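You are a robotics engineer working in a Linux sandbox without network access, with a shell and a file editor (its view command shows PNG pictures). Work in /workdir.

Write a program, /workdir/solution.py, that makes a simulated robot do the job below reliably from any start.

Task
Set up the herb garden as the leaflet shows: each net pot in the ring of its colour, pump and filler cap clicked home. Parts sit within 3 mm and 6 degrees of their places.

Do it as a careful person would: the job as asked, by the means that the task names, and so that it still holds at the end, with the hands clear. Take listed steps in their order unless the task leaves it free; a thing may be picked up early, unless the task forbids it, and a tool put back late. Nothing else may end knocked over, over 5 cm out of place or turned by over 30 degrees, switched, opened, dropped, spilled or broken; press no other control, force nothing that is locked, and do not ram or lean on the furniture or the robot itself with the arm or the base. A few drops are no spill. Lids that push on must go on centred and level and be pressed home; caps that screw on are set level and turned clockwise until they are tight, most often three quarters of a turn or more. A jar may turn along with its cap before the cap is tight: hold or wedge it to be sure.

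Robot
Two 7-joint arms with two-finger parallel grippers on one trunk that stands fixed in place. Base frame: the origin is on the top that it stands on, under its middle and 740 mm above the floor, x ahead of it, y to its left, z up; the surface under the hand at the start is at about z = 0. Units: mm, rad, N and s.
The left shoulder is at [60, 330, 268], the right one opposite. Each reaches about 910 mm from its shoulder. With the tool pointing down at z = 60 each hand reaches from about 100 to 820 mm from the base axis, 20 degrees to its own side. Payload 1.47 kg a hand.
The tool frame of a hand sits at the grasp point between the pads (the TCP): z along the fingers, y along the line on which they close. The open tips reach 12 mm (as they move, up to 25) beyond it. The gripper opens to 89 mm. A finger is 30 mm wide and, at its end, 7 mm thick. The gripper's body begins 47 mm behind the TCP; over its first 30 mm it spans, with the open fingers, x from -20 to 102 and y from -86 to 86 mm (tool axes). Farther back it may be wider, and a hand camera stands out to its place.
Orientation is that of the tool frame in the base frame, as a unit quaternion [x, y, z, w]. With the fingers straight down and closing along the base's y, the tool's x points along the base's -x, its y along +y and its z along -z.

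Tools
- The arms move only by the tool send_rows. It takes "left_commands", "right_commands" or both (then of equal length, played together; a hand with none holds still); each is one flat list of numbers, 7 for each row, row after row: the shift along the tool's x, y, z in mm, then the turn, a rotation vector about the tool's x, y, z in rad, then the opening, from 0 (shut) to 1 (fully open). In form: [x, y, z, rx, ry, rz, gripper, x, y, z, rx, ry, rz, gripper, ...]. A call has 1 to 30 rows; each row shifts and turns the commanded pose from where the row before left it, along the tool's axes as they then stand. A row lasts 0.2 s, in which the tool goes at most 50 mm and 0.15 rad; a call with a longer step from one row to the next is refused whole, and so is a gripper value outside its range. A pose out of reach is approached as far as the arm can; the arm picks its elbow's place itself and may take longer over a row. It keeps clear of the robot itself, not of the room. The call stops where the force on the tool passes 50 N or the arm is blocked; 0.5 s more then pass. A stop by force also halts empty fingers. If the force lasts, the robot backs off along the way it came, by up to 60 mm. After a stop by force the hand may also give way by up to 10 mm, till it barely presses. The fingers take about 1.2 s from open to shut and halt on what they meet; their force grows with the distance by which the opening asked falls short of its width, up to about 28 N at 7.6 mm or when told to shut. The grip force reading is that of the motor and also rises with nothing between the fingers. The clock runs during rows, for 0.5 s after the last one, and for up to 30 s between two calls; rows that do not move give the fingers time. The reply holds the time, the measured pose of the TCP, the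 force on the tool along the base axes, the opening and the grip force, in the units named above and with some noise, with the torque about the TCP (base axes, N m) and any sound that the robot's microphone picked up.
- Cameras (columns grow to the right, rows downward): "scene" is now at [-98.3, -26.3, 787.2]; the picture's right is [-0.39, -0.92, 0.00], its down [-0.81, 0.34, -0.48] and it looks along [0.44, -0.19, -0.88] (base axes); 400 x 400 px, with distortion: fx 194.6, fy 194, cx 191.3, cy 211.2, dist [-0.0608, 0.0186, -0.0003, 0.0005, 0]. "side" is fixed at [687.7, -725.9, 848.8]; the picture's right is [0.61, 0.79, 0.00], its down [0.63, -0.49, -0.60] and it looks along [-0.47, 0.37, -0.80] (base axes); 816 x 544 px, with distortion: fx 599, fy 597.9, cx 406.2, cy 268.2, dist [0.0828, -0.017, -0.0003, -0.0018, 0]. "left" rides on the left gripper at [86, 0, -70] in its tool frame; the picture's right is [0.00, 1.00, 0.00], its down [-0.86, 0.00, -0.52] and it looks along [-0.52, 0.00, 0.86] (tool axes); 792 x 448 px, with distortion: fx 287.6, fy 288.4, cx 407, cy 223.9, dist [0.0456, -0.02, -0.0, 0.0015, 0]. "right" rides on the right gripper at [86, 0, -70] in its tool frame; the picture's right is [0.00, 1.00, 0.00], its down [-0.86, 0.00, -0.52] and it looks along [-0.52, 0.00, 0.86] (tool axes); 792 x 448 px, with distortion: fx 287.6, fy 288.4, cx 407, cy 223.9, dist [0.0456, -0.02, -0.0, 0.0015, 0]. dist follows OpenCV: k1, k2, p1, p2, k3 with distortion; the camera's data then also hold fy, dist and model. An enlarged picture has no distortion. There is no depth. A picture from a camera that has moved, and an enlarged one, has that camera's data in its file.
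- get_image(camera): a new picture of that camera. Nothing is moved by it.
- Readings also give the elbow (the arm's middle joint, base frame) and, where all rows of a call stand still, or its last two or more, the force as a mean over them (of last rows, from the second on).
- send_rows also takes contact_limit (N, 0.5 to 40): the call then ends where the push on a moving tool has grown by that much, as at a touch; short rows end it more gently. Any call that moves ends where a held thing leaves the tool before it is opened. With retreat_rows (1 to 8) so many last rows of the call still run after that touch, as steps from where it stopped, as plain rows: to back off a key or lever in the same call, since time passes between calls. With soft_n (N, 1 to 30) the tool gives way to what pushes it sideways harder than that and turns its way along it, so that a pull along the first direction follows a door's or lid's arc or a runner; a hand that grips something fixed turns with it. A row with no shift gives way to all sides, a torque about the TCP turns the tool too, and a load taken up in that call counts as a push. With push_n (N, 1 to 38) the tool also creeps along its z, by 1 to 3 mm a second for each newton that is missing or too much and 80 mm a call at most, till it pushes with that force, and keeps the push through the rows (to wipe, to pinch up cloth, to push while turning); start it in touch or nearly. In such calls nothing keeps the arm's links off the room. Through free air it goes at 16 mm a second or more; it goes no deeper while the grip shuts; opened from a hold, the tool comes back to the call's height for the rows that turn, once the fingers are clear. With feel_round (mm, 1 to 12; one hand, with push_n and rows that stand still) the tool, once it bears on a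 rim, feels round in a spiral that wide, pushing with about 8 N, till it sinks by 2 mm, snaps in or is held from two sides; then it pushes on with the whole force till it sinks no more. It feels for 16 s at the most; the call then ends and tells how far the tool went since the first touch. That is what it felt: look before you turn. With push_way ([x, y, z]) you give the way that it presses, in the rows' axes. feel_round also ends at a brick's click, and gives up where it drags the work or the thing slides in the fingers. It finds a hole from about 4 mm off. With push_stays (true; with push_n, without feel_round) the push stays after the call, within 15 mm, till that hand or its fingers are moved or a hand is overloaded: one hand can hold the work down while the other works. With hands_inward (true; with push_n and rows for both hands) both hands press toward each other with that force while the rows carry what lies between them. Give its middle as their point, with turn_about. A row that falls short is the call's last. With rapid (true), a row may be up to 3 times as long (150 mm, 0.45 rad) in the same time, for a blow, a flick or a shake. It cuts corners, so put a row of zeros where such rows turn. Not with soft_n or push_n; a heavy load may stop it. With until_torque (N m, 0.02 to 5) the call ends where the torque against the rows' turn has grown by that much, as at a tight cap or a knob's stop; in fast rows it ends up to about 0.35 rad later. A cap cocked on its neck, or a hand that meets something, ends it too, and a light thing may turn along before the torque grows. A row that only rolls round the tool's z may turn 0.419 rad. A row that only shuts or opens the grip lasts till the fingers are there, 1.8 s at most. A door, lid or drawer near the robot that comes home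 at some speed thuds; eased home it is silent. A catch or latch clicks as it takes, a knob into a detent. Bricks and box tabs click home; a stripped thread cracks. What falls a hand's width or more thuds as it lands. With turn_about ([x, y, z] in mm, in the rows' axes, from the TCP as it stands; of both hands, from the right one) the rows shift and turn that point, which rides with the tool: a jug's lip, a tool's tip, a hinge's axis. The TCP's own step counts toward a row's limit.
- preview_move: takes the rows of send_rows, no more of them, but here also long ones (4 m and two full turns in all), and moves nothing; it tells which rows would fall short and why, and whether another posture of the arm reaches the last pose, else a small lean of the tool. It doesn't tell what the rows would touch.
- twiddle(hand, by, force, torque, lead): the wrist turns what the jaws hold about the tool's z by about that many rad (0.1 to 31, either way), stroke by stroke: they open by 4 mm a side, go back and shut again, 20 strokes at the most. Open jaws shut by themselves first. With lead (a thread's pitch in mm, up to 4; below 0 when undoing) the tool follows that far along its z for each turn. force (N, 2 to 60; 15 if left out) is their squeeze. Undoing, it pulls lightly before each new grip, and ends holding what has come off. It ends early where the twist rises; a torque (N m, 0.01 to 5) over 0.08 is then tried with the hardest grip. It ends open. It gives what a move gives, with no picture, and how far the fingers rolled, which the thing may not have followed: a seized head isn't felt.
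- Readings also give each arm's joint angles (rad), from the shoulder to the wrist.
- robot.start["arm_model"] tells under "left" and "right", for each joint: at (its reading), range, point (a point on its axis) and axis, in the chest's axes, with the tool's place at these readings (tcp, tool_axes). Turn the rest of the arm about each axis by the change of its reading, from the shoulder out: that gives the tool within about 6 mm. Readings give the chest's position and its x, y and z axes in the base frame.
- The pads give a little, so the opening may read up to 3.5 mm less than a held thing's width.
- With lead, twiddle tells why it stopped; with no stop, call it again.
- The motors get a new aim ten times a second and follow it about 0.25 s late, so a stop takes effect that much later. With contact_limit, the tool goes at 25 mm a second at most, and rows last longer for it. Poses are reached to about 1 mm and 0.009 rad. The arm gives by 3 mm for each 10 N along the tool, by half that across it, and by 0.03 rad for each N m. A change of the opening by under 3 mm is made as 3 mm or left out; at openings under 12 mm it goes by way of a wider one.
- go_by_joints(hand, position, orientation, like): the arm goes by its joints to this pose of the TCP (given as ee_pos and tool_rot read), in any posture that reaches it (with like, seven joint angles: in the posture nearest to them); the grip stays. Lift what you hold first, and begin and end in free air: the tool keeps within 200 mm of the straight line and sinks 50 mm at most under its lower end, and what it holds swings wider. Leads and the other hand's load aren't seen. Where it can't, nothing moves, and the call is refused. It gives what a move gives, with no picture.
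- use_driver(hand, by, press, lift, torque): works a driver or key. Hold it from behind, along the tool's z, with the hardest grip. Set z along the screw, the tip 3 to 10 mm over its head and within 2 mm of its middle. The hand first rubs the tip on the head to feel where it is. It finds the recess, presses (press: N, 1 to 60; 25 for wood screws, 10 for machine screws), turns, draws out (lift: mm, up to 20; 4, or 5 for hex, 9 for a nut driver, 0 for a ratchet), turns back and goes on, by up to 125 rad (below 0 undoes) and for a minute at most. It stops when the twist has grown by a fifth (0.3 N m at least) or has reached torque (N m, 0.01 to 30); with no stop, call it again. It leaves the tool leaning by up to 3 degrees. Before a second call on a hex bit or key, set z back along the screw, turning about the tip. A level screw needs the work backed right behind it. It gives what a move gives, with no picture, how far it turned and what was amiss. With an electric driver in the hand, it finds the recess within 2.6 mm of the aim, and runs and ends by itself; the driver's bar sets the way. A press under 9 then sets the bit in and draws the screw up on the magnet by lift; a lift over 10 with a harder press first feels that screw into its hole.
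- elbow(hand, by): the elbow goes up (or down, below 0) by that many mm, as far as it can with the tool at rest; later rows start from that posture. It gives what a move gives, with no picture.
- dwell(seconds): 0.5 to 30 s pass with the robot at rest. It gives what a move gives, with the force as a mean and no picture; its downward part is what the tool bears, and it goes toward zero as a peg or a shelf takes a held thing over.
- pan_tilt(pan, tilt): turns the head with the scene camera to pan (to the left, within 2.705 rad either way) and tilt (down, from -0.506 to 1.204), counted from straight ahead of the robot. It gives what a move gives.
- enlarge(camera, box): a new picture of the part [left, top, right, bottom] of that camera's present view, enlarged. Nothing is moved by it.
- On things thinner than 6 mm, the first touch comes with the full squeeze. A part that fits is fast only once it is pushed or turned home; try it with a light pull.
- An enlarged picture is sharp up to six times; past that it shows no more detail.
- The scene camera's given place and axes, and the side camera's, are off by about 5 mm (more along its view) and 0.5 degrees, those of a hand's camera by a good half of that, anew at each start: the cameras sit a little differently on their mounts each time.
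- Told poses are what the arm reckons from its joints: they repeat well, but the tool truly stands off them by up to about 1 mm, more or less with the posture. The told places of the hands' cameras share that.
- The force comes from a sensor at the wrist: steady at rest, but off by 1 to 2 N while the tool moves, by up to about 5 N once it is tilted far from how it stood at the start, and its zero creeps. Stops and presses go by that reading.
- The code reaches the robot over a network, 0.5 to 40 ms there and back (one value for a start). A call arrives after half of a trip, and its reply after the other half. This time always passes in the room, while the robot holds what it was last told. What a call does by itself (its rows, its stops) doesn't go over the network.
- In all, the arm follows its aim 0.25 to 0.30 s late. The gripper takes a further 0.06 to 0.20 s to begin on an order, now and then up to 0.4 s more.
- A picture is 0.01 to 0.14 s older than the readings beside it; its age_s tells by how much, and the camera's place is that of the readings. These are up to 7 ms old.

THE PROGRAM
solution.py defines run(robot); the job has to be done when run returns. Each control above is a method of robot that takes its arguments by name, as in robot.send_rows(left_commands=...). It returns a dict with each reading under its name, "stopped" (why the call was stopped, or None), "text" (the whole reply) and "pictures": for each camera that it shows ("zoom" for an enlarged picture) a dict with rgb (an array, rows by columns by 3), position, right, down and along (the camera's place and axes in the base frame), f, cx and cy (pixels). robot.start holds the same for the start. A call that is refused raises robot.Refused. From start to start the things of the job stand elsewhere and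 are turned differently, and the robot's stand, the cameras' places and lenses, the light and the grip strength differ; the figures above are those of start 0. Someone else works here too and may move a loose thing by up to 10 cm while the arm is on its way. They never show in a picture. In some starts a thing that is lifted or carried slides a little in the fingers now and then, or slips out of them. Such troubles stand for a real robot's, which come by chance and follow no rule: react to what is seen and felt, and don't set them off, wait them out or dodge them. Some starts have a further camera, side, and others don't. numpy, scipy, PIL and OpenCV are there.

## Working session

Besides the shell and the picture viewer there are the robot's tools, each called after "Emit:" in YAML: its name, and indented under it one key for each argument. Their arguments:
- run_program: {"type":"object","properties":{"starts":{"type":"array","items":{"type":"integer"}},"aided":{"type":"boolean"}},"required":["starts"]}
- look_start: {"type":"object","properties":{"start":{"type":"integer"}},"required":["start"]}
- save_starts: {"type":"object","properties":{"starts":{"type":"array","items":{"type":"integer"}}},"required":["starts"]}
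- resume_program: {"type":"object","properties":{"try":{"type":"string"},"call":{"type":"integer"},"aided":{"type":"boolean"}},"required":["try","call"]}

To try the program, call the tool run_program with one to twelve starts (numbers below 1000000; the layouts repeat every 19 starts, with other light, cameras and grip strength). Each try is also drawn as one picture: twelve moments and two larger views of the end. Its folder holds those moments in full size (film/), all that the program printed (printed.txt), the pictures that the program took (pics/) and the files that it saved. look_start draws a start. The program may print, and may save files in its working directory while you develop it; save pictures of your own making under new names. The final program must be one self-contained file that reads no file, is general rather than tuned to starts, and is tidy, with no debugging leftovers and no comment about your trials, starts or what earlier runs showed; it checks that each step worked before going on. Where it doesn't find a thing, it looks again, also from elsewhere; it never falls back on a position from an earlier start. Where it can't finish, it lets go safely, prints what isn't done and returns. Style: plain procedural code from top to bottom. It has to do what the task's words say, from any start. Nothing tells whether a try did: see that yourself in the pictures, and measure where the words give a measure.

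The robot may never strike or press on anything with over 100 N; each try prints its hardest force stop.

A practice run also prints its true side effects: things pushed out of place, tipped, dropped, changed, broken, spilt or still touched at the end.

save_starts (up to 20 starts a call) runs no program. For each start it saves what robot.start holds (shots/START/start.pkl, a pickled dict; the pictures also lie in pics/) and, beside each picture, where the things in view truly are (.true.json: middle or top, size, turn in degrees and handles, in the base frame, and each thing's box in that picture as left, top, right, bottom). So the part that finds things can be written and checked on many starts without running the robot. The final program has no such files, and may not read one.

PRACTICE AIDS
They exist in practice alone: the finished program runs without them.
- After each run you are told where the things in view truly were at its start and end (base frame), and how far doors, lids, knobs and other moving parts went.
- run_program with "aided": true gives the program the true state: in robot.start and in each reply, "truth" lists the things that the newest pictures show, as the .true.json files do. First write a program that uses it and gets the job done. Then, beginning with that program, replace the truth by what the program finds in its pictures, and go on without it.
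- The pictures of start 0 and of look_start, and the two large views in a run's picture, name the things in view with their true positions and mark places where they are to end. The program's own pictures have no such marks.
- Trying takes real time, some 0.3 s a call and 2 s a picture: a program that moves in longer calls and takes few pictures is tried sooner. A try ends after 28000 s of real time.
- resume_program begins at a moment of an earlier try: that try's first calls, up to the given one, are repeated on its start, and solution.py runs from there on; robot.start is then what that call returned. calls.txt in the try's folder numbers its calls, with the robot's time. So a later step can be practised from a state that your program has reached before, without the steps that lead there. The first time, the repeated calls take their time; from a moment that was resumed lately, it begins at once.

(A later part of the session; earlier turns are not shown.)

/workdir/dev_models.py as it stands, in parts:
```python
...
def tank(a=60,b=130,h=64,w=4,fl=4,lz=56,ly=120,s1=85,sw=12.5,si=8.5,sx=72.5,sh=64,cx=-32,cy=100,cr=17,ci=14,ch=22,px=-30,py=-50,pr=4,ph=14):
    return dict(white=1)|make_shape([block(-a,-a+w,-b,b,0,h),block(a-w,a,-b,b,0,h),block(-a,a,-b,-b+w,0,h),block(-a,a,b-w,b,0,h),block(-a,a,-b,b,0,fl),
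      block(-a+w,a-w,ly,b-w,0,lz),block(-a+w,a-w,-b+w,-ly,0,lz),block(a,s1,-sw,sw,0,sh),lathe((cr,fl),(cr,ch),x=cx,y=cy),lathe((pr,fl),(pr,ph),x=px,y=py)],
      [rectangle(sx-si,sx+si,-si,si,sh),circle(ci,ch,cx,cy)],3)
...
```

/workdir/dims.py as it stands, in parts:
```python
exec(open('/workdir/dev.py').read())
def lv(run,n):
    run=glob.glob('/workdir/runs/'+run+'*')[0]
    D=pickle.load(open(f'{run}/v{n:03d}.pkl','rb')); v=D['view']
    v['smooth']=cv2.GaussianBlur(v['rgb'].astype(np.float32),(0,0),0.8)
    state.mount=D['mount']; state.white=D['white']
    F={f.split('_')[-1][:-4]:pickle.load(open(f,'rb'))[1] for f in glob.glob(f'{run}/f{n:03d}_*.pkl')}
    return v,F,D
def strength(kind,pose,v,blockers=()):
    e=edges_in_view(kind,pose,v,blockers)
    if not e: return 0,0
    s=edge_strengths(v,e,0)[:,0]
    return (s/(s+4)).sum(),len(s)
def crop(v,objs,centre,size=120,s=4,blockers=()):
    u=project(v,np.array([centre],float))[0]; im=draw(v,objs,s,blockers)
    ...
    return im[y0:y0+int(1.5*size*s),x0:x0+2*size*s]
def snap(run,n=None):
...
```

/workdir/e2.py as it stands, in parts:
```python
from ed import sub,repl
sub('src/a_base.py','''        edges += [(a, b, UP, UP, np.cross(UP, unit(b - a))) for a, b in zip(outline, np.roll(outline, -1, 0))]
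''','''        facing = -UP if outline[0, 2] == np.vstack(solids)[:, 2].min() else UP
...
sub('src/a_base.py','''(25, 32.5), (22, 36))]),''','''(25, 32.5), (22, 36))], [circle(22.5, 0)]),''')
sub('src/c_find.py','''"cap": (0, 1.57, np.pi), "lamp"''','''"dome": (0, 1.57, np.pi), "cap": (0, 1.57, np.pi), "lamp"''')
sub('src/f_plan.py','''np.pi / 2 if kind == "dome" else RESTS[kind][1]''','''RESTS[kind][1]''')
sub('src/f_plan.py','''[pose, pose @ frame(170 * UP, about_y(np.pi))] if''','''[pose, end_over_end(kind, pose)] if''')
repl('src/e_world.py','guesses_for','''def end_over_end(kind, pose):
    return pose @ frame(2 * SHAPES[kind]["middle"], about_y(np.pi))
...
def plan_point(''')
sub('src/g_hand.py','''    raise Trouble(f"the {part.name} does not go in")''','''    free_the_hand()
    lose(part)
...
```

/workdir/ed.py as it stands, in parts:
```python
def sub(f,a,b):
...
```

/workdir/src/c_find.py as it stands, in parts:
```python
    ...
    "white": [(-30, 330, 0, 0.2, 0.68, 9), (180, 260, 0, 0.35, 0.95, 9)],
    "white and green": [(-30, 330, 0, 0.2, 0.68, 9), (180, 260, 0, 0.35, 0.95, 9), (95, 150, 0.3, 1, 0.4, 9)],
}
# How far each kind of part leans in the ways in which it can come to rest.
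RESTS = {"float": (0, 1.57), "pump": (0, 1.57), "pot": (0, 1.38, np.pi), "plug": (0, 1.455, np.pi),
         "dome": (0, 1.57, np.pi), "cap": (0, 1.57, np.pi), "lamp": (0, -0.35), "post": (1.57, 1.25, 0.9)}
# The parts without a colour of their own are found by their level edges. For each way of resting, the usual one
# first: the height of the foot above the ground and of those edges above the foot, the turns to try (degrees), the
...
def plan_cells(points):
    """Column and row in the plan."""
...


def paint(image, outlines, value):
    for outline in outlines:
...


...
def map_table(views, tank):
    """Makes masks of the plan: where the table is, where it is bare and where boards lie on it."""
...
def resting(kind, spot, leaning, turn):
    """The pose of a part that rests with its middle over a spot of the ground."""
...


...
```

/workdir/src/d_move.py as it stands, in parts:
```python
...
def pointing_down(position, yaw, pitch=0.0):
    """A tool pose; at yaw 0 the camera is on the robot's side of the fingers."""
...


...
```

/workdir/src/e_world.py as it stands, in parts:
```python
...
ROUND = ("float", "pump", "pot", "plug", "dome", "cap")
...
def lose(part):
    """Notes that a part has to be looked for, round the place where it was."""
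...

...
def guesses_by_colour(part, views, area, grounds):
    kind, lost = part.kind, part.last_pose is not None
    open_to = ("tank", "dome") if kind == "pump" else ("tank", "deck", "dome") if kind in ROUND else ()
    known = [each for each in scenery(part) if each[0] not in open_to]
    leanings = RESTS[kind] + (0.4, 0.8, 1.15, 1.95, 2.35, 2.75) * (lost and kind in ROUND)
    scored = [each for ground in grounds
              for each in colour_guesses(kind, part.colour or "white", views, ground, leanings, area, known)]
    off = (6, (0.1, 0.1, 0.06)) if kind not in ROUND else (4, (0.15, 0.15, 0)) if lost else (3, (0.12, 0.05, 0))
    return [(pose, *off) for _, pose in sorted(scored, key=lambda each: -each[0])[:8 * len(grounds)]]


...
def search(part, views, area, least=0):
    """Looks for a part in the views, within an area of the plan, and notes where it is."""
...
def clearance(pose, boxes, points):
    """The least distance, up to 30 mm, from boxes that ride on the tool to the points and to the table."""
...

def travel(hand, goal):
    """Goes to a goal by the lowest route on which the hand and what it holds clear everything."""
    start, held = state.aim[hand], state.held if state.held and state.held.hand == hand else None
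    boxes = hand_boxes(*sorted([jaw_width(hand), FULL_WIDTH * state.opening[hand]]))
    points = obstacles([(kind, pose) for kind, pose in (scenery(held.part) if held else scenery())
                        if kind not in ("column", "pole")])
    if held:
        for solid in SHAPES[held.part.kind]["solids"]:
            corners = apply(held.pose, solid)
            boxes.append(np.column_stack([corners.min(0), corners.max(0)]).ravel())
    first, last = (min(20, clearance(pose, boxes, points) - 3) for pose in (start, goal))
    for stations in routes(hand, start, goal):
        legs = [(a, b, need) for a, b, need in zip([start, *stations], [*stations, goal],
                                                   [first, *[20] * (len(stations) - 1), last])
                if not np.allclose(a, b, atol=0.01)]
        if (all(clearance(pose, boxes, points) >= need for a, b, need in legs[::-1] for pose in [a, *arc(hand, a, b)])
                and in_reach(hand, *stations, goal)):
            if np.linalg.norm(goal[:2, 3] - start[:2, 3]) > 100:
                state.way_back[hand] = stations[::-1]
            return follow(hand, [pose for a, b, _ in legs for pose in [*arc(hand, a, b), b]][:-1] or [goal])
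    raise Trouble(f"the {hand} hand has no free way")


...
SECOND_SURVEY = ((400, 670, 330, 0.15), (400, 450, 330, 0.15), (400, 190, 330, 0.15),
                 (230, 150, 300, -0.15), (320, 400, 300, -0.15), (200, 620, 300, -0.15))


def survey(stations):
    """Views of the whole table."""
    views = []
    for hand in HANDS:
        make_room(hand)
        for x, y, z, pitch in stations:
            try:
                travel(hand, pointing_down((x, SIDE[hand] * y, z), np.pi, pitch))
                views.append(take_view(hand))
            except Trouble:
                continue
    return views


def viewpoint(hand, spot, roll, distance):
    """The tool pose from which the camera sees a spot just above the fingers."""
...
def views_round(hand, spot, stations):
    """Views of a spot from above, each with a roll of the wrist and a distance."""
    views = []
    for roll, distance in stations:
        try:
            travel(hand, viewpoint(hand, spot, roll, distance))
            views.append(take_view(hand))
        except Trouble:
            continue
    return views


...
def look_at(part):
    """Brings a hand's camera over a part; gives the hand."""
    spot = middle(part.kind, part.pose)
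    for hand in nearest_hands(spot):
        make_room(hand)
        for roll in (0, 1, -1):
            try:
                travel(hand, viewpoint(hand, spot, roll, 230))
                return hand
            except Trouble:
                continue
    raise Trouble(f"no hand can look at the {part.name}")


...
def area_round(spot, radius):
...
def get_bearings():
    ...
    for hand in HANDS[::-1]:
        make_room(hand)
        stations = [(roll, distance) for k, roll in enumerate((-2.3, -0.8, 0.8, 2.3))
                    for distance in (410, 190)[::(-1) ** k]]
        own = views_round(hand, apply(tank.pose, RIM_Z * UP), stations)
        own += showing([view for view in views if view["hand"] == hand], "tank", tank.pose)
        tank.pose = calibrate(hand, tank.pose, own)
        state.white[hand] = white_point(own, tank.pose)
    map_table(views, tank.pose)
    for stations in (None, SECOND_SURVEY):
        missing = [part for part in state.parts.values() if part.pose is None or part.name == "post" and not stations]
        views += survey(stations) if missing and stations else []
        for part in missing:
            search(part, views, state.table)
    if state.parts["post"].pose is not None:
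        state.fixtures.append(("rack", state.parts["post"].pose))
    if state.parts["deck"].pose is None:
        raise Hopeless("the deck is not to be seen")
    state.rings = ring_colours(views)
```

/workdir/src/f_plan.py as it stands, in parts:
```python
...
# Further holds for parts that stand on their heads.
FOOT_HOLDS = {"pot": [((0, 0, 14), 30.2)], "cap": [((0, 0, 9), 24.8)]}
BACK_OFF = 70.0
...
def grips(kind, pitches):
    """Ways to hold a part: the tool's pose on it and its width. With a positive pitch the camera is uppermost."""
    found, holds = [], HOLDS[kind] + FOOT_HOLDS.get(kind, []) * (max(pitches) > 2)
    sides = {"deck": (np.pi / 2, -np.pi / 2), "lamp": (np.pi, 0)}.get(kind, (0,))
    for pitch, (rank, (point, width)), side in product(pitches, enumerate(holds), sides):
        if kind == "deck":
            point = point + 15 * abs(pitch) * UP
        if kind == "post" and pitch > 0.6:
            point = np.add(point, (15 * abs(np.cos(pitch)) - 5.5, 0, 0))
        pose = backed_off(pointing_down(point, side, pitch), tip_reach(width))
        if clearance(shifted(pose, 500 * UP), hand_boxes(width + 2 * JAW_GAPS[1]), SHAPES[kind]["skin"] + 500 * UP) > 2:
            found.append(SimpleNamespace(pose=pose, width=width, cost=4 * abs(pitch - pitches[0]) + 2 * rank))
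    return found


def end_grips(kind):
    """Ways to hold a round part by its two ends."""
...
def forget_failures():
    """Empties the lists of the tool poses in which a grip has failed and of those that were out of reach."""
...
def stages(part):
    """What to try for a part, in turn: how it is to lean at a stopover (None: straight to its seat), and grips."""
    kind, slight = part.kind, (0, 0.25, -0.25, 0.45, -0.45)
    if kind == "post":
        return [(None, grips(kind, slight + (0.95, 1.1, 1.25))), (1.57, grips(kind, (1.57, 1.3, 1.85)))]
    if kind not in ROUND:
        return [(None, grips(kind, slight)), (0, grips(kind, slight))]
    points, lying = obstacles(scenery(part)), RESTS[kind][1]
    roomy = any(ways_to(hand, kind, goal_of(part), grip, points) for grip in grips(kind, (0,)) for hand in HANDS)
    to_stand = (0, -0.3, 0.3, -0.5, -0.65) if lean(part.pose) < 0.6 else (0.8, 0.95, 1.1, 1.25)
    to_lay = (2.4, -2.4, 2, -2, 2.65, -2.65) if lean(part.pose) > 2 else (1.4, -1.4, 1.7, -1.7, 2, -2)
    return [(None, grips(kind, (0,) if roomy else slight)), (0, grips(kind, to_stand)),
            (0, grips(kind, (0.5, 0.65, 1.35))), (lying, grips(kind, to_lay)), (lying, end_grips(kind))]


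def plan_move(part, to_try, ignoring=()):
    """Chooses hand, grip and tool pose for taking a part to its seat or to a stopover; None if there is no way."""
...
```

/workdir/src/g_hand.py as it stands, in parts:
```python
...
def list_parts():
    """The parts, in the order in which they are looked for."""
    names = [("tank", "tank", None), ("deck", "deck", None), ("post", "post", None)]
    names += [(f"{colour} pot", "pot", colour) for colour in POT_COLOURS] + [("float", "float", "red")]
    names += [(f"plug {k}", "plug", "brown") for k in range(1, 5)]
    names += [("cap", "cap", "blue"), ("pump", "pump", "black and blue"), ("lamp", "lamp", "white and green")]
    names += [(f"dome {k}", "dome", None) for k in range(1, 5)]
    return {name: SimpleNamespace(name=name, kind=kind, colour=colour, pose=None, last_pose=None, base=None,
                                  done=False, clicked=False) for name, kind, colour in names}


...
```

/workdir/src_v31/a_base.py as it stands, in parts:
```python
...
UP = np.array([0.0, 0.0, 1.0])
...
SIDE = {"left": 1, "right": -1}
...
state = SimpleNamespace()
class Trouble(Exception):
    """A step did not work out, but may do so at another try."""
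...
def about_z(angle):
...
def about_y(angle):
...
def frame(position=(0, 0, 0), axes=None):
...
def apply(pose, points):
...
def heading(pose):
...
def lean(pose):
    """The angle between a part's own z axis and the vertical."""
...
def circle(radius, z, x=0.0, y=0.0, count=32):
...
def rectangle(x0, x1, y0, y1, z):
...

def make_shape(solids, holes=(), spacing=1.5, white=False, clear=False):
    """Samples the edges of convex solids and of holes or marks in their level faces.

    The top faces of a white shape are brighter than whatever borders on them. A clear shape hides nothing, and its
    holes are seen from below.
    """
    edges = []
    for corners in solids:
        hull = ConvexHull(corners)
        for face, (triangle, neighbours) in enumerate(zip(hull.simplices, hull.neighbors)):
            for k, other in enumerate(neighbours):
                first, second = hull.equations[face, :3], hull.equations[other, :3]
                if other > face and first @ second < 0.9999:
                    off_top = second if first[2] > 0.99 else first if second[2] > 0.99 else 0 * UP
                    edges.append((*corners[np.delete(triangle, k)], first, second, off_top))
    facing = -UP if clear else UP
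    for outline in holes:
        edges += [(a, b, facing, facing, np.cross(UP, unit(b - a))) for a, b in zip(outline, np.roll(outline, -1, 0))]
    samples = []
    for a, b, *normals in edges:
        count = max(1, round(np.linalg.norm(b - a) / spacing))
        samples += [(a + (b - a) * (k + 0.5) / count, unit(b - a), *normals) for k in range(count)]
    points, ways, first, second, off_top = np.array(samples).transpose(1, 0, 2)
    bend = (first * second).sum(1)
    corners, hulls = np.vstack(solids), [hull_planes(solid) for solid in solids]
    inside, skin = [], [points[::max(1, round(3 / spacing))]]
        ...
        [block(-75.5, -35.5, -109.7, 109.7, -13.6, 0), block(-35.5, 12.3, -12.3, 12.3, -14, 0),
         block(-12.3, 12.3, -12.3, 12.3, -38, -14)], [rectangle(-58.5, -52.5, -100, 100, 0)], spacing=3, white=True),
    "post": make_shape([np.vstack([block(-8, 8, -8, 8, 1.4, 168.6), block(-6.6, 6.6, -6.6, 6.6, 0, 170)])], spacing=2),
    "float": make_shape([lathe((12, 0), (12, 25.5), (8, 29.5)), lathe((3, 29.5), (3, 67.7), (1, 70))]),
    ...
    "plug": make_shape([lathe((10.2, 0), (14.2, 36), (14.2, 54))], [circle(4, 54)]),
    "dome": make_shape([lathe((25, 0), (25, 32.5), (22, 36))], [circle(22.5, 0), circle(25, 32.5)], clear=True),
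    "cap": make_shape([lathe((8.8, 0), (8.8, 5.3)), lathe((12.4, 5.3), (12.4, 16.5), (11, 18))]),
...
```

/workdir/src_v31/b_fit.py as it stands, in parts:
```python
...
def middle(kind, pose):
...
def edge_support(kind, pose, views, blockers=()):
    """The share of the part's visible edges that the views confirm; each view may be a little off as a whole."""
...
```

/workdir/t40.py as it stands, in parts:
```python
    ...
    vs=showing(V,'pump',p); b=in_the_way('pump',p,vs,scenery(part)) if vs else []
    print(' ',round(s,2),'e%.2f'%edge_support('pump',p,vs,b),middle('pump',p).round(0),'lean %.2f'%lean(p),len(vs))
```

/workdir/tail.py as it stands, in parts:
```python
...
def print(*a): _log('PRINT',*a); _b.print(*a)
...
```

View /workdir/pics/a.png

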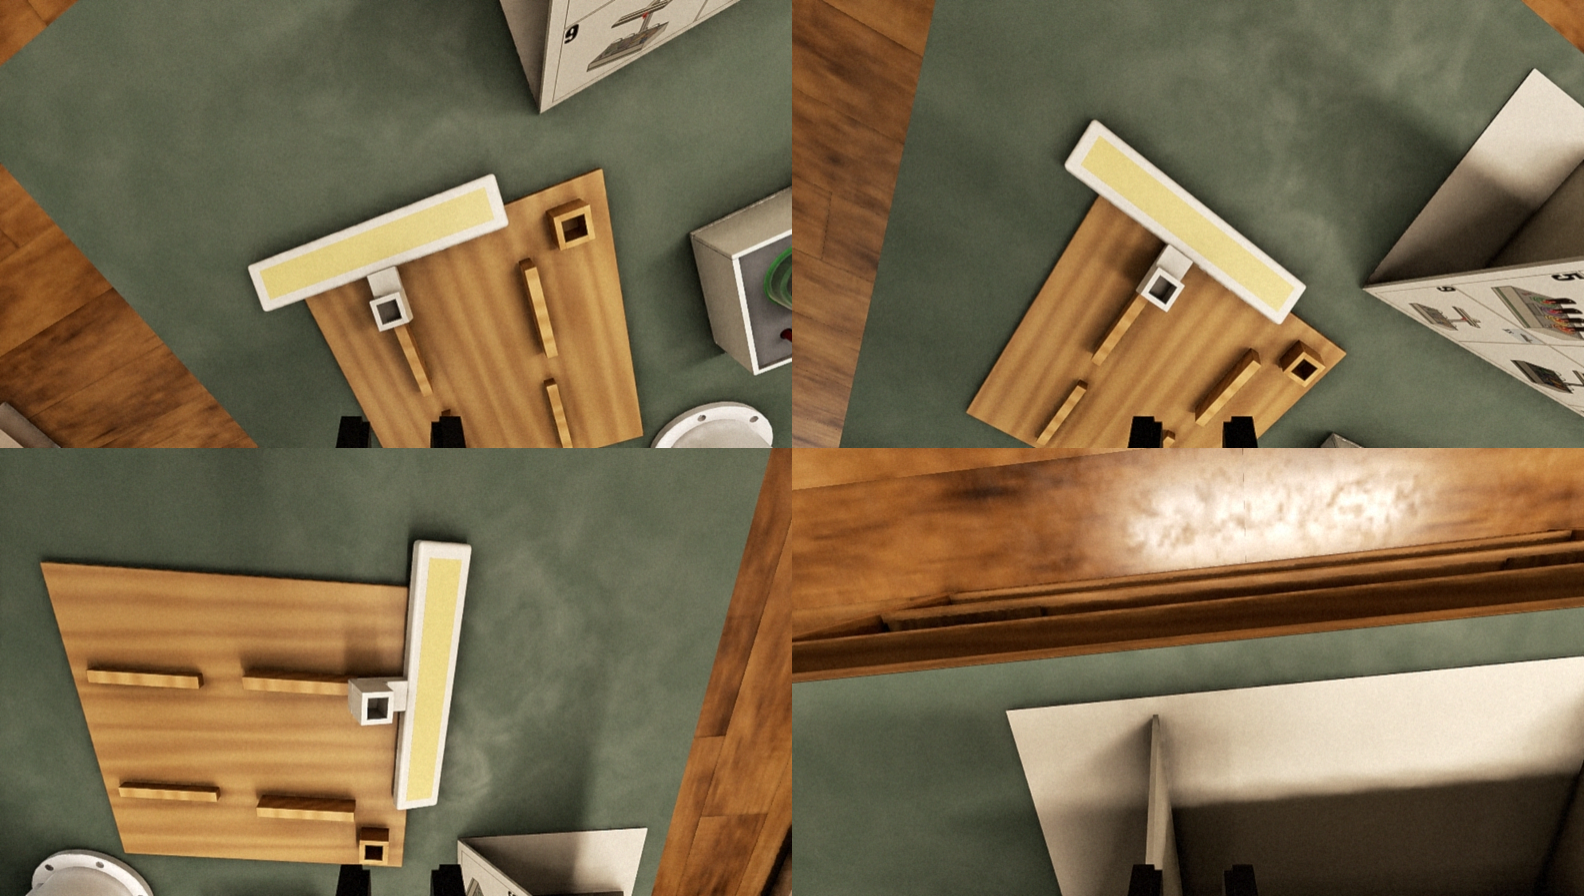

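```bash
cd /workdir; rm -rf src_v32; cp -r src src_v32; python - <<'E'
from ed import sub,repl
# --- safety
sub('src/e_world.py','''def travel(hand, goal):
    """Goes to a goal by the lowest route on which the hand and what it holds clear everything."""
''','''def travel(hand, goal, room=0.5):
    """Goes to a goal that leaves the hand some room, by the lowest route on which it and its load clear everything."""
''')
sub('src/e_world.py','''                        if kind not in ("column", "pole")])
    if held:
''','''                        if kind not in ("column", "pole")])
    if clearance(goal, boxes, points) < room:
        raise Trouble(f"the {hand} hand has no room where it is to go")
    if held:
''')
sub('src/e_world.py','travel(hand, pointing_down((x, SIDE[hand] * y, z), np.pi, pitch))','travel(hand, pointing_down((x, SIDE[hand] * y, z), np.pi, pitch), VIEWING_ROOM)')
sub('src/e_world.py','travel(hand, viewpoint(hand, spot, roll, distance))','travel(hand, viewpoint(hand, spot, roll, distance), VIEWING_ROOM)')
sub('src/e_world.py','travel(hand, viewpoint(hand, spot, roll, 230))','travel(hand, viewpoint(hand, spot, roll, 230), VIEWING_ROOM)')
sub('src/e_world.py','''                 (230, 150, 300, -0.15), (320, 400, 300, -0.15), (200, 620, 300, -0.15))
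''','''                 (230, 150, 300, -0.15), (320, 400, 300, -0.15), (200, 620, 300, -0.15))
VIEWING_ROOM = 18.0
''')
sub('src/e_world.py','''    map_table(views, tank.pose)
''','''    map_table(views, tank.pose)
    behind_leaflet = apply(leaflet, rectangle(20, 400, -225, 225, 0))
    paint(state.table, [plan_cells(behind_leaflet)], 0)
''')
# --- shapes with marks on their undersides
sub('src/a_base.py','''def make_shape(solids, holes=(), spacing=1.5, white=False, clear=False):
    """Samples the edges of convex solids and of holes or marks in their level faces.

    The top faces of a white shape are brighter than whatever borders on them. A clear shape hides nothing, and its
    holes are seen from below.
    """
''','''def make_shape(solids, above=(), below=(), spacing=1.5, white=False, clear=False):
    """Samples the edges of convex solids and of the holes or marks that are seen on them from above and from below.

    The top faces of a white shape are brighter than whatever borders on them. A clear shape hides nothing.
    """
''')
sub('src/a_base.py','''    facing = -UP if clear else UP
    for outline in holes:
''','''    for outline, facing in [(each, UP) for each in above] + [(each, -UP) for each in below]:
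''')
sub('src/a_base.py','''[circle(22.5, 0), circle(25, 32.5)], clear=True),''','''[], [circle(22.5, 0), circle(25, 32.5)], clear=True),''')
sub('src/a_base.py','''[rectangle(-58.5, -52.5, -100, 100, 0)], spacing=3, white=True),''','''[rectangle(-58.5, -52.5, -100, 100, 0)],
        [rectangle(-68.5, -42.5, -100, 100, -13.7), rectangle(-8.3, 8.3, -8.3, 8.3, -38)], spacing=3, white=True),''')
sub('src/c_find.py','''    "white and green": [(-30, 330, 0, 0.2, 0.68, 9), (180, 260, 0, 0.35, 0.95, 9), (95, 150, 0.3, 1, 0.4, 9)],
''','''    "white, cream and green": [(-30, 330, 0, 0.2, 0.68, 9), (180, 260, 0, 0.35, 0.95, 9), (50, 75, 0.2, 0.5, 0.68, 9),
                               (95, 150, 0.3, 1, 0.4, 9)],
''')
sub('src/g_hand.py','("lamp", "lamp", "white and green")','("lamp", "lamp", "white, cream and green")')
sub('src/c_find.py','''# The parts without a colour''','''# Further leanings of parts that have fallen.
FALLS = {"lamp": (-1.57, -2.8, np.pi, 2.8), "post": ()}
ROUND_FALLS = (0.4, 0.8, 1.15, 1.95, 2.35, 2.75)
# The parts without a colour''')
sub('src/e_world.py','RESTS[kind] + (0.4, 0.8, 1.15, 1.95, 2.35, 2.75) * (lost and kind in ROUND)','RESTS[kind] + FALLS.get(kind, ROUND_FALLS) * lost')
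# --- planning
sub('src/f_plan.py','"cap": [((0, 0, 9), 24.8)]}','"cap": [((0, 0, 9), 24.8)], "lamp": [((-4, 0, -17), 24.6)]}')
sub('src/f_plan.py','''    if kind not in ROUND:
        return [(None, grips(kind, slight)), (0, grips(kind, slight))]
''','''    if kind == "deck":
        return [(None, grips(kind, slight)), (0, grips(kind, slight))]
    if kind == "lamp":
        return [(None, grips(kind, slight)), (RESTS[kind][1], grips(kind, slight + (0.8, -0.8, 1, -1))),
                (-1.57, grips(kind, (2.35, -2.35, 2.1, -2.1, 2.6, -2.6)))]
''')
sub('src/f_plan.py','''(lying, grips(kind, to_lay)), (lying, end_grips(kind))]''','''(lying, grips(kind, to_lay)), (lying, end_grips(kind)),
            (lying, grips(kind, (2.2, -2.2, 2.5, -2.5, 2.8, -2.8, -1.1, -0.8, -0.5)))]''')
E
cat > t44.py <<'E'
exec(open('dims.py').read())
snap('042_start48',647); state.parts['lamp'].colour='white, cream and green'
V=[lv('042_start48',n) for n in (121,122,123)]; print([t for t in (V[0][2]['truth'] if isinstance(V[0][2]['truth'],list) else V[0][2]['truth']['things']) if 'lamp' in t['name'] and 'post' not in t['name']]); V=[v[0] for v in V]
part=state.parts['lamp']; part.pose=frame((429,531,200)); lose(part)
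_m=measure; R=[]
def measure(*a,**k):
    r=_m(*a,**k); R.append(r); return r
t=time.time(); search(part,V,area_round(np.array([400,540,0]),220)); print(time.time()-t,len(R))
for s,p in sorted(R,key=lambda r:-r[0])[:6]: print(round(s,2),'e%.2f'%edge_support('lamp',p,V),middle(part.kind,p).round(1),'lean %.2f'%lean(p))
pickle.dump(part.pose,open('/tmp/lamp48.pkl','wb'))
cv2.imwrite('pics/a.png',np.hstack([crop(v,[('lamp',part.pose)],middle('lamp',part.pose),150,2) for v in V])[...,::-1])
E
python t44.py
```

```text
[{'name': 'grow lamp', 'centre': [420.0, 542.0, 34.0], 'size': [220.0, 88.0, 38.0], 'yaw': -98.0, 'tilt': 158, 'foot_top_z': [0.0, 68.0]}]
15.617162466049194 33
1.57 e0.80 [420.2 542.2  35.1] lean 2.75
1.57 e0.80 [420.2 542.2  35.2] lean 2.75
1.57 e0.79 [420.2 542.2  35.3] lean 2.75
1.47 e0.68 [419.3 542.1  33.6] lean 2.80
1.43 e0.64 [418.6 542.4  32.1] lean 2.84
1.39 e0.61 [417.7 542.7  30. ] lean 2.90
```

View /workdir/pics/a.png

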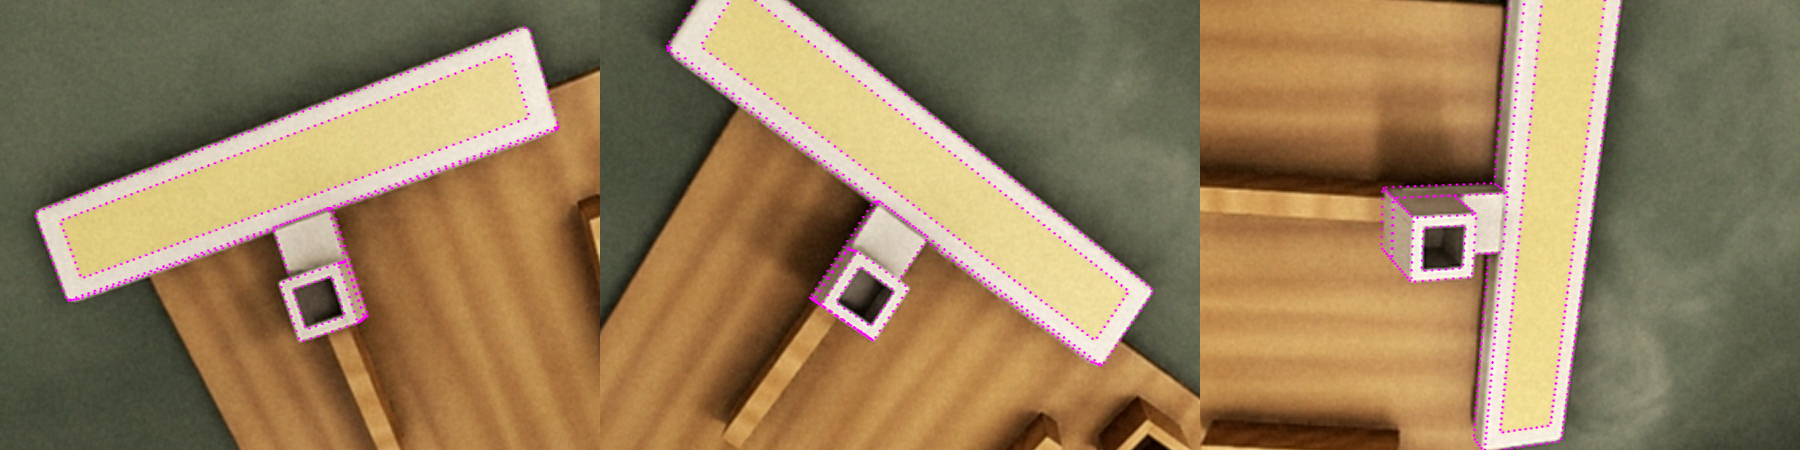

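```bash
cd /workdir; cat > t45.py <<'E'
exec(open('dims.py').read())
in_reach=lambda *a,**k:True
make_room=lambda h:None
def P(p): return f"{p[:3,3].round(0).tolist()} lean {lean(p):.2f}"
def chain(part):
    out=[]
    for k in range(5):
        t=time.time(); r=plan_move(part,stages(part))
        if not r: out.append('NONE'); break
        out.append(f"{r.hand[0]} tilt{np.arccos(-r.pick[2,2]):.1f} cam{r.pick[2,0]:+.1f} -> {'seat' if r.rest is None else P(r.rest)} {time.time()-t:.0f}s")
        if r.rest is None: break
        part.pose=r.rest
    return ' | '.join(out)
def load(run,n=None):
    snap(run,n); forget_failures(); lf=[p for k,p in state.fixtures if k=='leaflet'][0]
    paint(state.table,[plan_cells(apply(lf,rectangle(20,400,-225,225,0)))],0)
load('042_start55',372); p=state.parts['yellow pot']
p.pose=frame((151,-256,14.5),about_z(np.pi+0.15)@about_y(1.38)); print('pot',chain(p))
load('042_start48',647); p=state.parts['lamp']; p.pose=pickle.load(open('/tmp/lamp48.pkl','rb')); print('lamp',chain(p))
rng=np.random.default_rng(1)
for R in sorted(glob.glob('runs/039*'))[:7]:
    for k in range(2):
        load(R[5:]); p=state.parts['lamp']
        if p.pose is None or p.done: continue
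        m=middle('lamp',p.pose); p.pose=resting('lamp',np.array([m[0],m[1]+30,8]),np.pi,rng.uniform(-3,3)); print(R[5:],P(p.pose),'%.1f'%heading(p.pose),chain(p),flush=True)
E
python t45.py
```

```text
pot r tilt0.4 cam-0.3 -> [523.0, -263.0, 14.0] lean 1.38 3s | r tilt0.3 cam-0.3 -> [540.0, -280.0, 0.0] lean 0.00 1s | r tilt0.0 cam+0.0 -> seat 2s
lamp NONE
039_start38 [340.0, 141.0, 8.0] lean 3.14 -3.1 NONE
039_start38 [400.0, 129.0, 8.0] lean 3.14 -0.4 NONE
039_start39 [457.0, 540.0, 8.0] lean 3.14 1.0 NONE
039_start39 [468.0, 499.0, 8.0] lean 3.14 -0.4 NONE
039_start40 [412.0, 495.0, 8.0] lean 3.14 2.0 NONE
039_start40 [397.0, 480.0, 8.0] lean 3.14 2.7 NONE
039_start41 [393.0, 552.0, 8.0] lean 3.14 -1.2 NONE
039_start41 [354.0, 598.0, 8.0] lean 3.14 2.6 NONE
039_start42 [352.0, 248.0, 8.0] lean 3.14 -2.8 NONE
039_start42 [412.0, 267.0, 8.0] lean 3.14 0.3 NONE
039_start43 [353.0, 458.0, 8.0] lean 3.14 -1.6 NONE
039_start43 [324.0, 482.0, 8.0] lean 3.14 -2.9 NONE
039_start44 [442.0, 259.0, 8.0] lean 3.14 2.1 NONE
039_start44 [463.0, 201.0, 8.0] lean 3.14 -1.4 NONE
```

```bash
cd /workdir && ls && wc -l src/*.py && cat t45.py && cat dims.py
```

```text
build.py
cal0.pkl
chk.py
collect.py
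dev.py
dev_fit.py
dev_models.py
dims.py
e1.py
e2.py
ed.py
exp1.py
exp2.py
exp_deck.py
exp_post.py
final_v1.py
lg.sh
lib0.py
mont.py
o1.txt
o2.txt
ov.py
pics
runs
sheet.py
shots
sm.py
sm2.sh
solution.py
src
src_v17
src_v24
src_v30
src_v31
src_v32
start0
t1.py
t10.py
t11.py
t12.py
t13.py
t14.py
t15.py
t16.py
t17.py
t18.py
t19.py
t19b.py
t2.py
t20.py
t21.py
t22.py
t23.py
t24.py
t25.py
t26.py
t27.py
t28.py
t29.py
t3.py
t30.py
t31.py
t32.py
t4.py
t40.py
t41.py
t42.py
t43.py
t44.py
t45.py
t5.py
t6.py
t7.py
t8.py
t9.py
tail.py
  240 src/a_base.py
  215 src/b_fit.py
  236 src/c_find.py
  128 src/d_move.py
  426 src/e_world.py
  210 src/f_plan.py
  379 src/g_hand.py
 1834 total
exec(open('dims.py').read())
in_reach=lambda *a,**k:True
make_room=lambda h:None
def P(p): return f"{p[:3,3].round(0).tolist()} lean {lean(p):.2f}"
def chain(part):
    out=[]
    for k in range(5):
        t=time.time(); r=plan_move(part,stages(part))
        if not r: out.append('NONE'); break
        out.append(f"{r.hand[0]} tilt{np.arccos(-r.pick[2,2]):.1f} cam{r.pick[2,0]:+.1f} -> {'seat' if r.rest is None else P(r.rest)} {time.time()-t:.0f}s")
        if r.rest is None: break
        part.pose=r.rest
    return ' | '.join(out)
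def load(run,n=None):
    snap(run,n); forget_failures(); lf=[p for k,p in state.fixtures if k=='leaflet'][0]
    paint(state.table,[plan_cells(apply(lf,rectangle(20,400,-225,225,0)))],0)
load('042_start55',372); p=state.parts['yellow pot']
p.pose=frame((151,-256,14.5),about_z(np.pi+0.15)@about_y(1.38)); print('pot',chain(p))
load('042_start48',647); p=state.parts['lamp']; p.pose=pickle.load(open('/tmp/lamp48.pkl','rb')); print('lamp',chain(p))
rng=np.random.default_rng(1)
for R in sorted(glob.glob('runs/039*'))[:7]:
    for k in range(2):
        load(R[5:]); p=state.parts['lamp']
        if p.pose is None or p.done: continue
        m=middle('lamp',p.pose); p.pose=resting('lamp',np.array([m[0],m[1]+30,8]),np.pi,rng.uniform(-3,3)); print(R[5:],P(p.pose),'%.1f'%heading(p.pose),chain(p),flush=True)
exec(open('/workdir/dev.py').read())
def lv(run,n):
    run=glob.glob('/workdir/runs/'+run+'*')[0]
    D=pickle.load(open(f'{run}/v{n:03d}.pkl','rb')); v=D['view']
    v['smooth']=cv2.GaussianBlur(v['rgb'].astype(np.float32),(0,0),0.8)
    state.mount=D['mount']; state.white=D['white']
    F={f.split('_')[-1][:-4]:pickle.load(open(f,'rb'))[1] for f in glob.glob(f'{run}/f{n:03d}_*.pkl')}
    return v,F,D
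def strength(kind,pose,v,blockers=()):
    e=edges_in_view(kind,pose,v,blockers)
    if not e: return 0,0
    s=edge_strengths(v,e,0)[:,0]
    return (s/(s+4)).sum(),len(s)
def crop(v,objs,centre,size=120,s=4,blockers=()):
    u=project(v,np.array([centre],float))[0]; im=draw(v,objs,s,blockers)
    x0=int(np.clip(u[0]-size,0,792-2*size))*s; y0=int(np.clip(u[1]-size*.75,0,447-1.5*size))*s
    return im[y0:y0+int(1.5*size*s),x0:x0+2*size*s]
def snap(run,n=None):
    run=glob.glob('/workdir/runs/'+run+'*')[0]
    f=sorted(glob.glob(run+'/s[0-9]*.pkl'))[-1] if n is None else f'{run}/s{n:04d}.pkl'
    S=pickle.load(open(f,'rb')); vars(state).update(S); return S['_name']
```

```bash
cd /workdir && cat src/f_plan.py
```

```text
# ---------------------------------------------------------------- choosing how to hold a part

# Where the fingertips lie on each kind of part, and how wide it is there.
HOLDS = {"float": [((0, 0, 50), 6), ((0, 0, 10), 24)], "pump": [((0, 0, 12), 32), ((0, 0, 17), 32)],
         "pot": [((0, 0, 36), 42), ((0, 0, 31), 42)], "plug": [((0, 0, 44.5), 28.4), ((0, 0, 34), 28.4)],
         "dome": [((0, 0, 14), 50)], "cap": [((0, 0, 7.5), 24.8), ((0, 0, 11), 24.8)],
         "post": [((0, 0, 142), 16), ((0, 0, 115), 16), ((0, 0, 85), 16)],
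         "deck": [((-44, 0, 11.5), 11.2)], "lamp": [((-16, 0, -13), 24.6), ((-16, 0, -8), 24.6), ((-6, 0, -9), 24.6)]}
# Further holds for parts that stand on their heads.
FOOT_HOLDS = {"pot": [((0, 0, 14), 30.2)], "cap": [((0, 0, 9), 24.8)], "lamp": [((-4, 0, -17), 24.6)]}
BACK_OFF = 70.0
JAW_GAPS = (8.0, 4.0)
LEAST_ROOM = 1.2
# A part may be let go this far above its place, should the fingertips come down first.
LEEWAY = 2.5 * UP


def grips(kind, pitches):
    """Ways to hold a part: the tool's pose on it and its width. With a positive pitch the camera is uppermost."""
    found, holds = [], HOLDS[kind] + FOOT_HOLDS.get(kind, []) * (max(pitches) > 2)
    sides = {"deck": (np.pi / 2, -np.pi / 2), "lamp": (np.pi, 0)}.get(kind, (0,))
    for pitch, (rank, (point, width)), side in product(pitches, enumerate(holds), sides):
        if kind == "deck":
            point = point + 15 * abs(pitch) * UP
        if kind == "post" and pitch > 0.6:
            point = np.add(point, (15 * abs(np.cos(pitch)) - 5.5, 0, 0))
        pose = backed_off(pointing_down(point, side, pitch), tip_reach(width))
        if clearance(shifted(pose, 500 * UP), hand_boxes(width + 2 * JAW_GAPS[1]), SHAPES[kind]["skin"] + 500 * UP) > 2:
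            found.append(SimpleNamespace(pose=pose, width=width, cost=4 * abs(pitch - pitches[0]) + 2 * rank))
    return found


def end_grips(kind):
    """Ways to hold a round part by its two ends."""
    length = np.ptp(SHAPES[kind]["corners"][:, 2])
    across = backed_off(pointing_down((-5, 0, length / 2), 0, np.pi / 2), tip_reach(length))
    return [SimpleNamespace(width=length, cost=0, pose=across @ frame(axes=about_z(roll)))
            for roll in (np.pi / 2, -np.pi / 2)]


def spun(kind, pose):
    """All the poses in which a part looks the same."""
    if kind in ROUND:
        pose = frame(pose[:3, 3], about_z(np.arctan2(pose[1, 2], pose[0, 2])) @ about_y(lean(pose)))
    count = 24 if kind in ROUND else 4 if kind == "post" else 1
    ends = [pose, end_over_end(kind, pose)] if kind == "post" else [pose]
    return [end @ frame(axes=about_z(2 * np.pi * k / count)) for end in ends for k in range(count)]


def backed_off(pose, by=BACK_OFF):
    return pose @ frame(-by * UP)


def forget_failures():
    """Empties the lists of the tool poses in which a grip has failed and of those that were out of reach."""
    state.failed, state.missed = ({hand: [] for hand in HANDS} for _ in range(2))


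def strain(hand, pose):
    """How awkward a tool pose is for the arm; infinite if it is not worth asking about."""
    radius, _, _, roll, _, inward = polar(hand, pose)
    wrist = apply(pose, -250 * UP)
    wrist_radius = np.linalg.norm(wrist[:2] - SHOULDER[hand])
    intrusion = max(0, 260 - np.linalg.norm(pose[:2, 3] - SHOULDER[OTHER[hand]]))
    misses = sum(pose[:3, 2] @ missed[:3, 2] > 0.98 and (np.abs(pose - missed)[:3, 3] < (25, 25, 80)).all()
                 for missed in state.missed[hand])
    if (abs(roll) > 2.8 or pose[2, 2] > -0.15 or not 162 < wrist_radius < 700 or np.hypot(*wrist[:2]) < 90
            or intrusion and pose[0, 3] < 170 or misses > 1
            or any(np.allclose(pose, failed, atol=(0.2, 0.2, 0.2, 15)) for failed in state.failed[hand])):
        return np.inf
    cramped = max(0, 230 - min(radius, wrist_radius)) / 50
    return ((0.3 + cramped) * roll ** 2 + max(0, 220 - wrist_radius, wrist_radius - 600) / 15
            + 5 * max(0, -inward - 0.3) + intrusion / 25 + 4 * misses)


def jaw_gap(pose, width, points):
    """How wide the jaws can stand off a part on the way in or out, and the clearance that this leaves."""
    def room(gap):
        boxes, least = hand_boxes(width - 2, width + 2 * gap), 30
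        for by in (0, 12, 35, BACK_OFF):
            least = min(least, clearance(backed_off(pose, by), boxes, points)) if least > 0 else 0
        return least
    narrow = room(JAW_GAPS[1])
    return (JAW_GAPS[0] if narrow and room(JAW_GAPS[0]) >= min(narrow, 4) - 0.1 else JAW_GAPS[1]), narrow


def rated(hand, poses, width, points):
    """Those of the tool poses that keep clear of the points, each with its cost, the cheapest first."""
    result = []
    for pose in poses:
        cost = strain(hand, pose)
        if cost < np.inf:
            gap, room = jaw_gap(pose, width, points[np.linalg.norm(points - pose[:3, 3], axis=1) < 380])
            if room > LEAST_ROOM:
                result.append((cost + 12 / room + 2 * (gap < JAW_GAPS[0]), pose))
    return sorted(result, key=lambda each: each[0])


def first_in_reach(hand, choices, spare=1):
    """The first of a few rated poses that the hand can reach, with some way to spare, and lift from; or None."""
    for _, pose in choices[:4]:
        make_room(hand)
        steps, inward = np.linspace(0, BACK_OFF, 6), np.r_[spare * unit(SHOULDER[hand] - pose[:2, 3]), 0]
        way_in, way_up = [backed_off(pose, by) for by in steps[::-1]], [shifted(pose, inward + by * UP) for by in steps]
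        if in_reach(hand, *way_in, *way_up, skip=1):
            return pose
    return None


def best_pose(hand, poses, width, points):
    return first_in_reach(hand, rated(hand, poses, width, points))


def free_spots(hand, part, points):
    """Spots of bare table with room round them, the more so beside tall things; the handiest come first."""
    size = SHAPES[part.kind]["radius"]
    bare = cv2.erode(state.bare * state.table, disc(2 * size + 10))[::15, ::15]
    to_edge = CELL * cv2.distanceTransform(np.pad(state.table, 1), cv2.DIST_L2, 3)[1:-1:15, 1:-1:15][bare > 0]
    spots = np.array([plan_point(15 * index, 0) for index in np.argwhere(bare)]).reshape(-1, 3)
    radii = np.linalg.norm(spots[:, :2] - SHOULDER[hand], axis=1)
    tall = points[points[:, 2] > 10][::4]
    room = np.array([(np.linalg.norm(tall[:, :2] - spot[:2], axis=1) - 0.4 * tall[:, 2]).min() for spot in spots])
    cost = (np.linalg.norm(spots - part.pose[:3, 3], axis=1) + np.abs(radii - 400)
            - 3 * np.minimum(room - size, 60) - 3 * np.minimum(to_edge, 120))
    usable = (radii > 290) & (radii < 600) & (spots[:, 0] > 120) & (room > size + 12)
    return spots[usable][np.argsort(cost[usable])]


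def ways_to(hand, kind, pose, grip, points):
    """The rated tool poses in which a grip meets a part at a pose."""
    return rated(hand, [each @ grip.pose for each in spun(kind, pose)], grip.width, points)


def stopover(hand, part, grip, leaning, points):
    """A pose on a free spot in which the grip can leave the part; if lying, so that it can be stood up from there."""
    for spot in free_spots(hand, part, points)[:60]:
        towards = np.arctan2(*(SHOULDER[hand] - spot[:2])[::-1])
        for turn in (0, 0.8, -0.8, 1.6, -1.6) if leaning else (np.pi,):
            rest = resting(part.kind, spot, leaning, towards + turn)
            poses = [shifted(each @ grip.pose, LEEWAY) for each in spun(part.kind, rest)[::1 if leaning else 2]]
            choices = rated(hand, [pose for pose in poses if strain(hand, pose) < 2.5], grip.width, points)[:1]
            if choices and leaning:
                onward = (way for each in grips(part.kind, (1.1, 0.8))
                          for way in ways_to(hand, part.kind, rest, each, points))
                choices = choices if any(cost < 10 for cost, _ in onward) else []
            pose = first_in_reach(hand, choices)
            if pose is not None:
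                return shifted(pose, -LEEWAY) @ inverse(grip.pose)
    return None


def stages(part):
    """What to try for a part, in turn: how it is to lean at a stopover (None: straight to its seat), and grips."""
    kind, slight = part.kind, (0, 0.25, -0.25, 0.45, -0.45)
    if kind == "post":
        return [(None, grips(kind, slight + (0.95, 1.1, 1.25))), (1.57, grips(kind, (1.57, 1.3, 1.85)))]
    if kind == "deck":
        return [(None, grips(kind, slight)), (0, grips(kind, slight))]
    if kind == "lamp":
        return [(None, grips(kind, slight)), (RESTS[kind][1], grips(kind, slight + (0.8, -0.8, 1, -1))),
                (-1.57, grips(kind, (2.35, -2.35, 2.1, -2.1, 2.6, -2.6)))]
    points, lying = obstacles(scenery(part)), RESTS[kind][1]
    roomy = any(ways_to(hand, kind, goal_of(part), grip, points) for grip in grips(kind, (0,)) for hand in HANDS)
    to_stand = (0, -0.3, 0.3, -0.5, -0.65) if lean(part.pose) < 0.6 else (0.8, 0.95, 1.1, 1.25)
    to_lay = (2.4, -2.4, 2, -2, 2.65, -2.65) if lean(part.pose) > 2 else (1.4, -1.4, 1.7, -1.7, 2, -2)
    return [(None, grips(kind, (0,) if roomy else slight)), (0, grips(kind, to_stand)),
            (0, grips(kind, (0.5, 0.65, 1.35))), (lying, grips(kind, to_lay)), (lying, end_grips(kind)),
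            (lying, grips(kind, (2.2, -2.2, 2.5, -2.5, 2.8, -2.8, -1.1, -0.8, -0.5)))]


def plan_move(part, to_try, ignoring=()):
    """Chooses hand, grip and tool pose for taking a part to its seat or to a stopover; None if there is no way."""
    points = obstacles(scenery(part, *ignoring))
    for leaning, some_grips in to_try:
        options = []
        for grip, hand in product(some_grips, HANDS):
            picks = ways_to(hand, part.kind, part.pose, grip, points)
            places = ways_to(hand, part.kind, goal_of(part), grip, points) if picks and leaning is None else [(0, None)]
            if picks and places:
                cost = picks[0][0] + places[0][0] + grip.cost + 1.5 * (state.aim[hand][2, 3] > 370)
                options.append((cost, hand, grip, picks, places))
        for spare, (_, hand, grip, picks, places) in product((12, 4), sorted(options, key=lambda option: option[0])):
            plan = SimpleNamespace(part=part, hand=hand, grip=grip, pick=first_in_reach(hand, picks, spare), rest=None)
            if plan.pick is not None and leaning is not None:
                plan.rest = stopover(hand, part, grip, leaning, points)
                if plan.rest is not None:
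                    return plan
            elif plan.pick is not None and first_in_reach(hand, places, spare) is not None:
                return plan
    return None


def plan_for(part):
    """The next move towards fitting a part: if it is hemmed in, that of a neighbour out of the way."""
    plan = plan_move(part, stages(part))
    if plan:
        return plan
    loose = [other for other in state.parts.values()
             if other is not part and other.kind in ROUND and other.pose is not None and not other.done]
    wish = plan_move(part, stages(part), ignoring=loose)
    for other in loose if wish else ():
        if jaw_gap(wish.pick, wish.grip.width, obstacles([(other.kind, other.pose)]))[1] <= LEAST_ROOM:
            plan = plan_move(other, stages(other)[1:])
            if plan:
                return plan
    forget_failures()
    lose(part)
    raise Trouble(f"no hand can get at the {part.name}")
```

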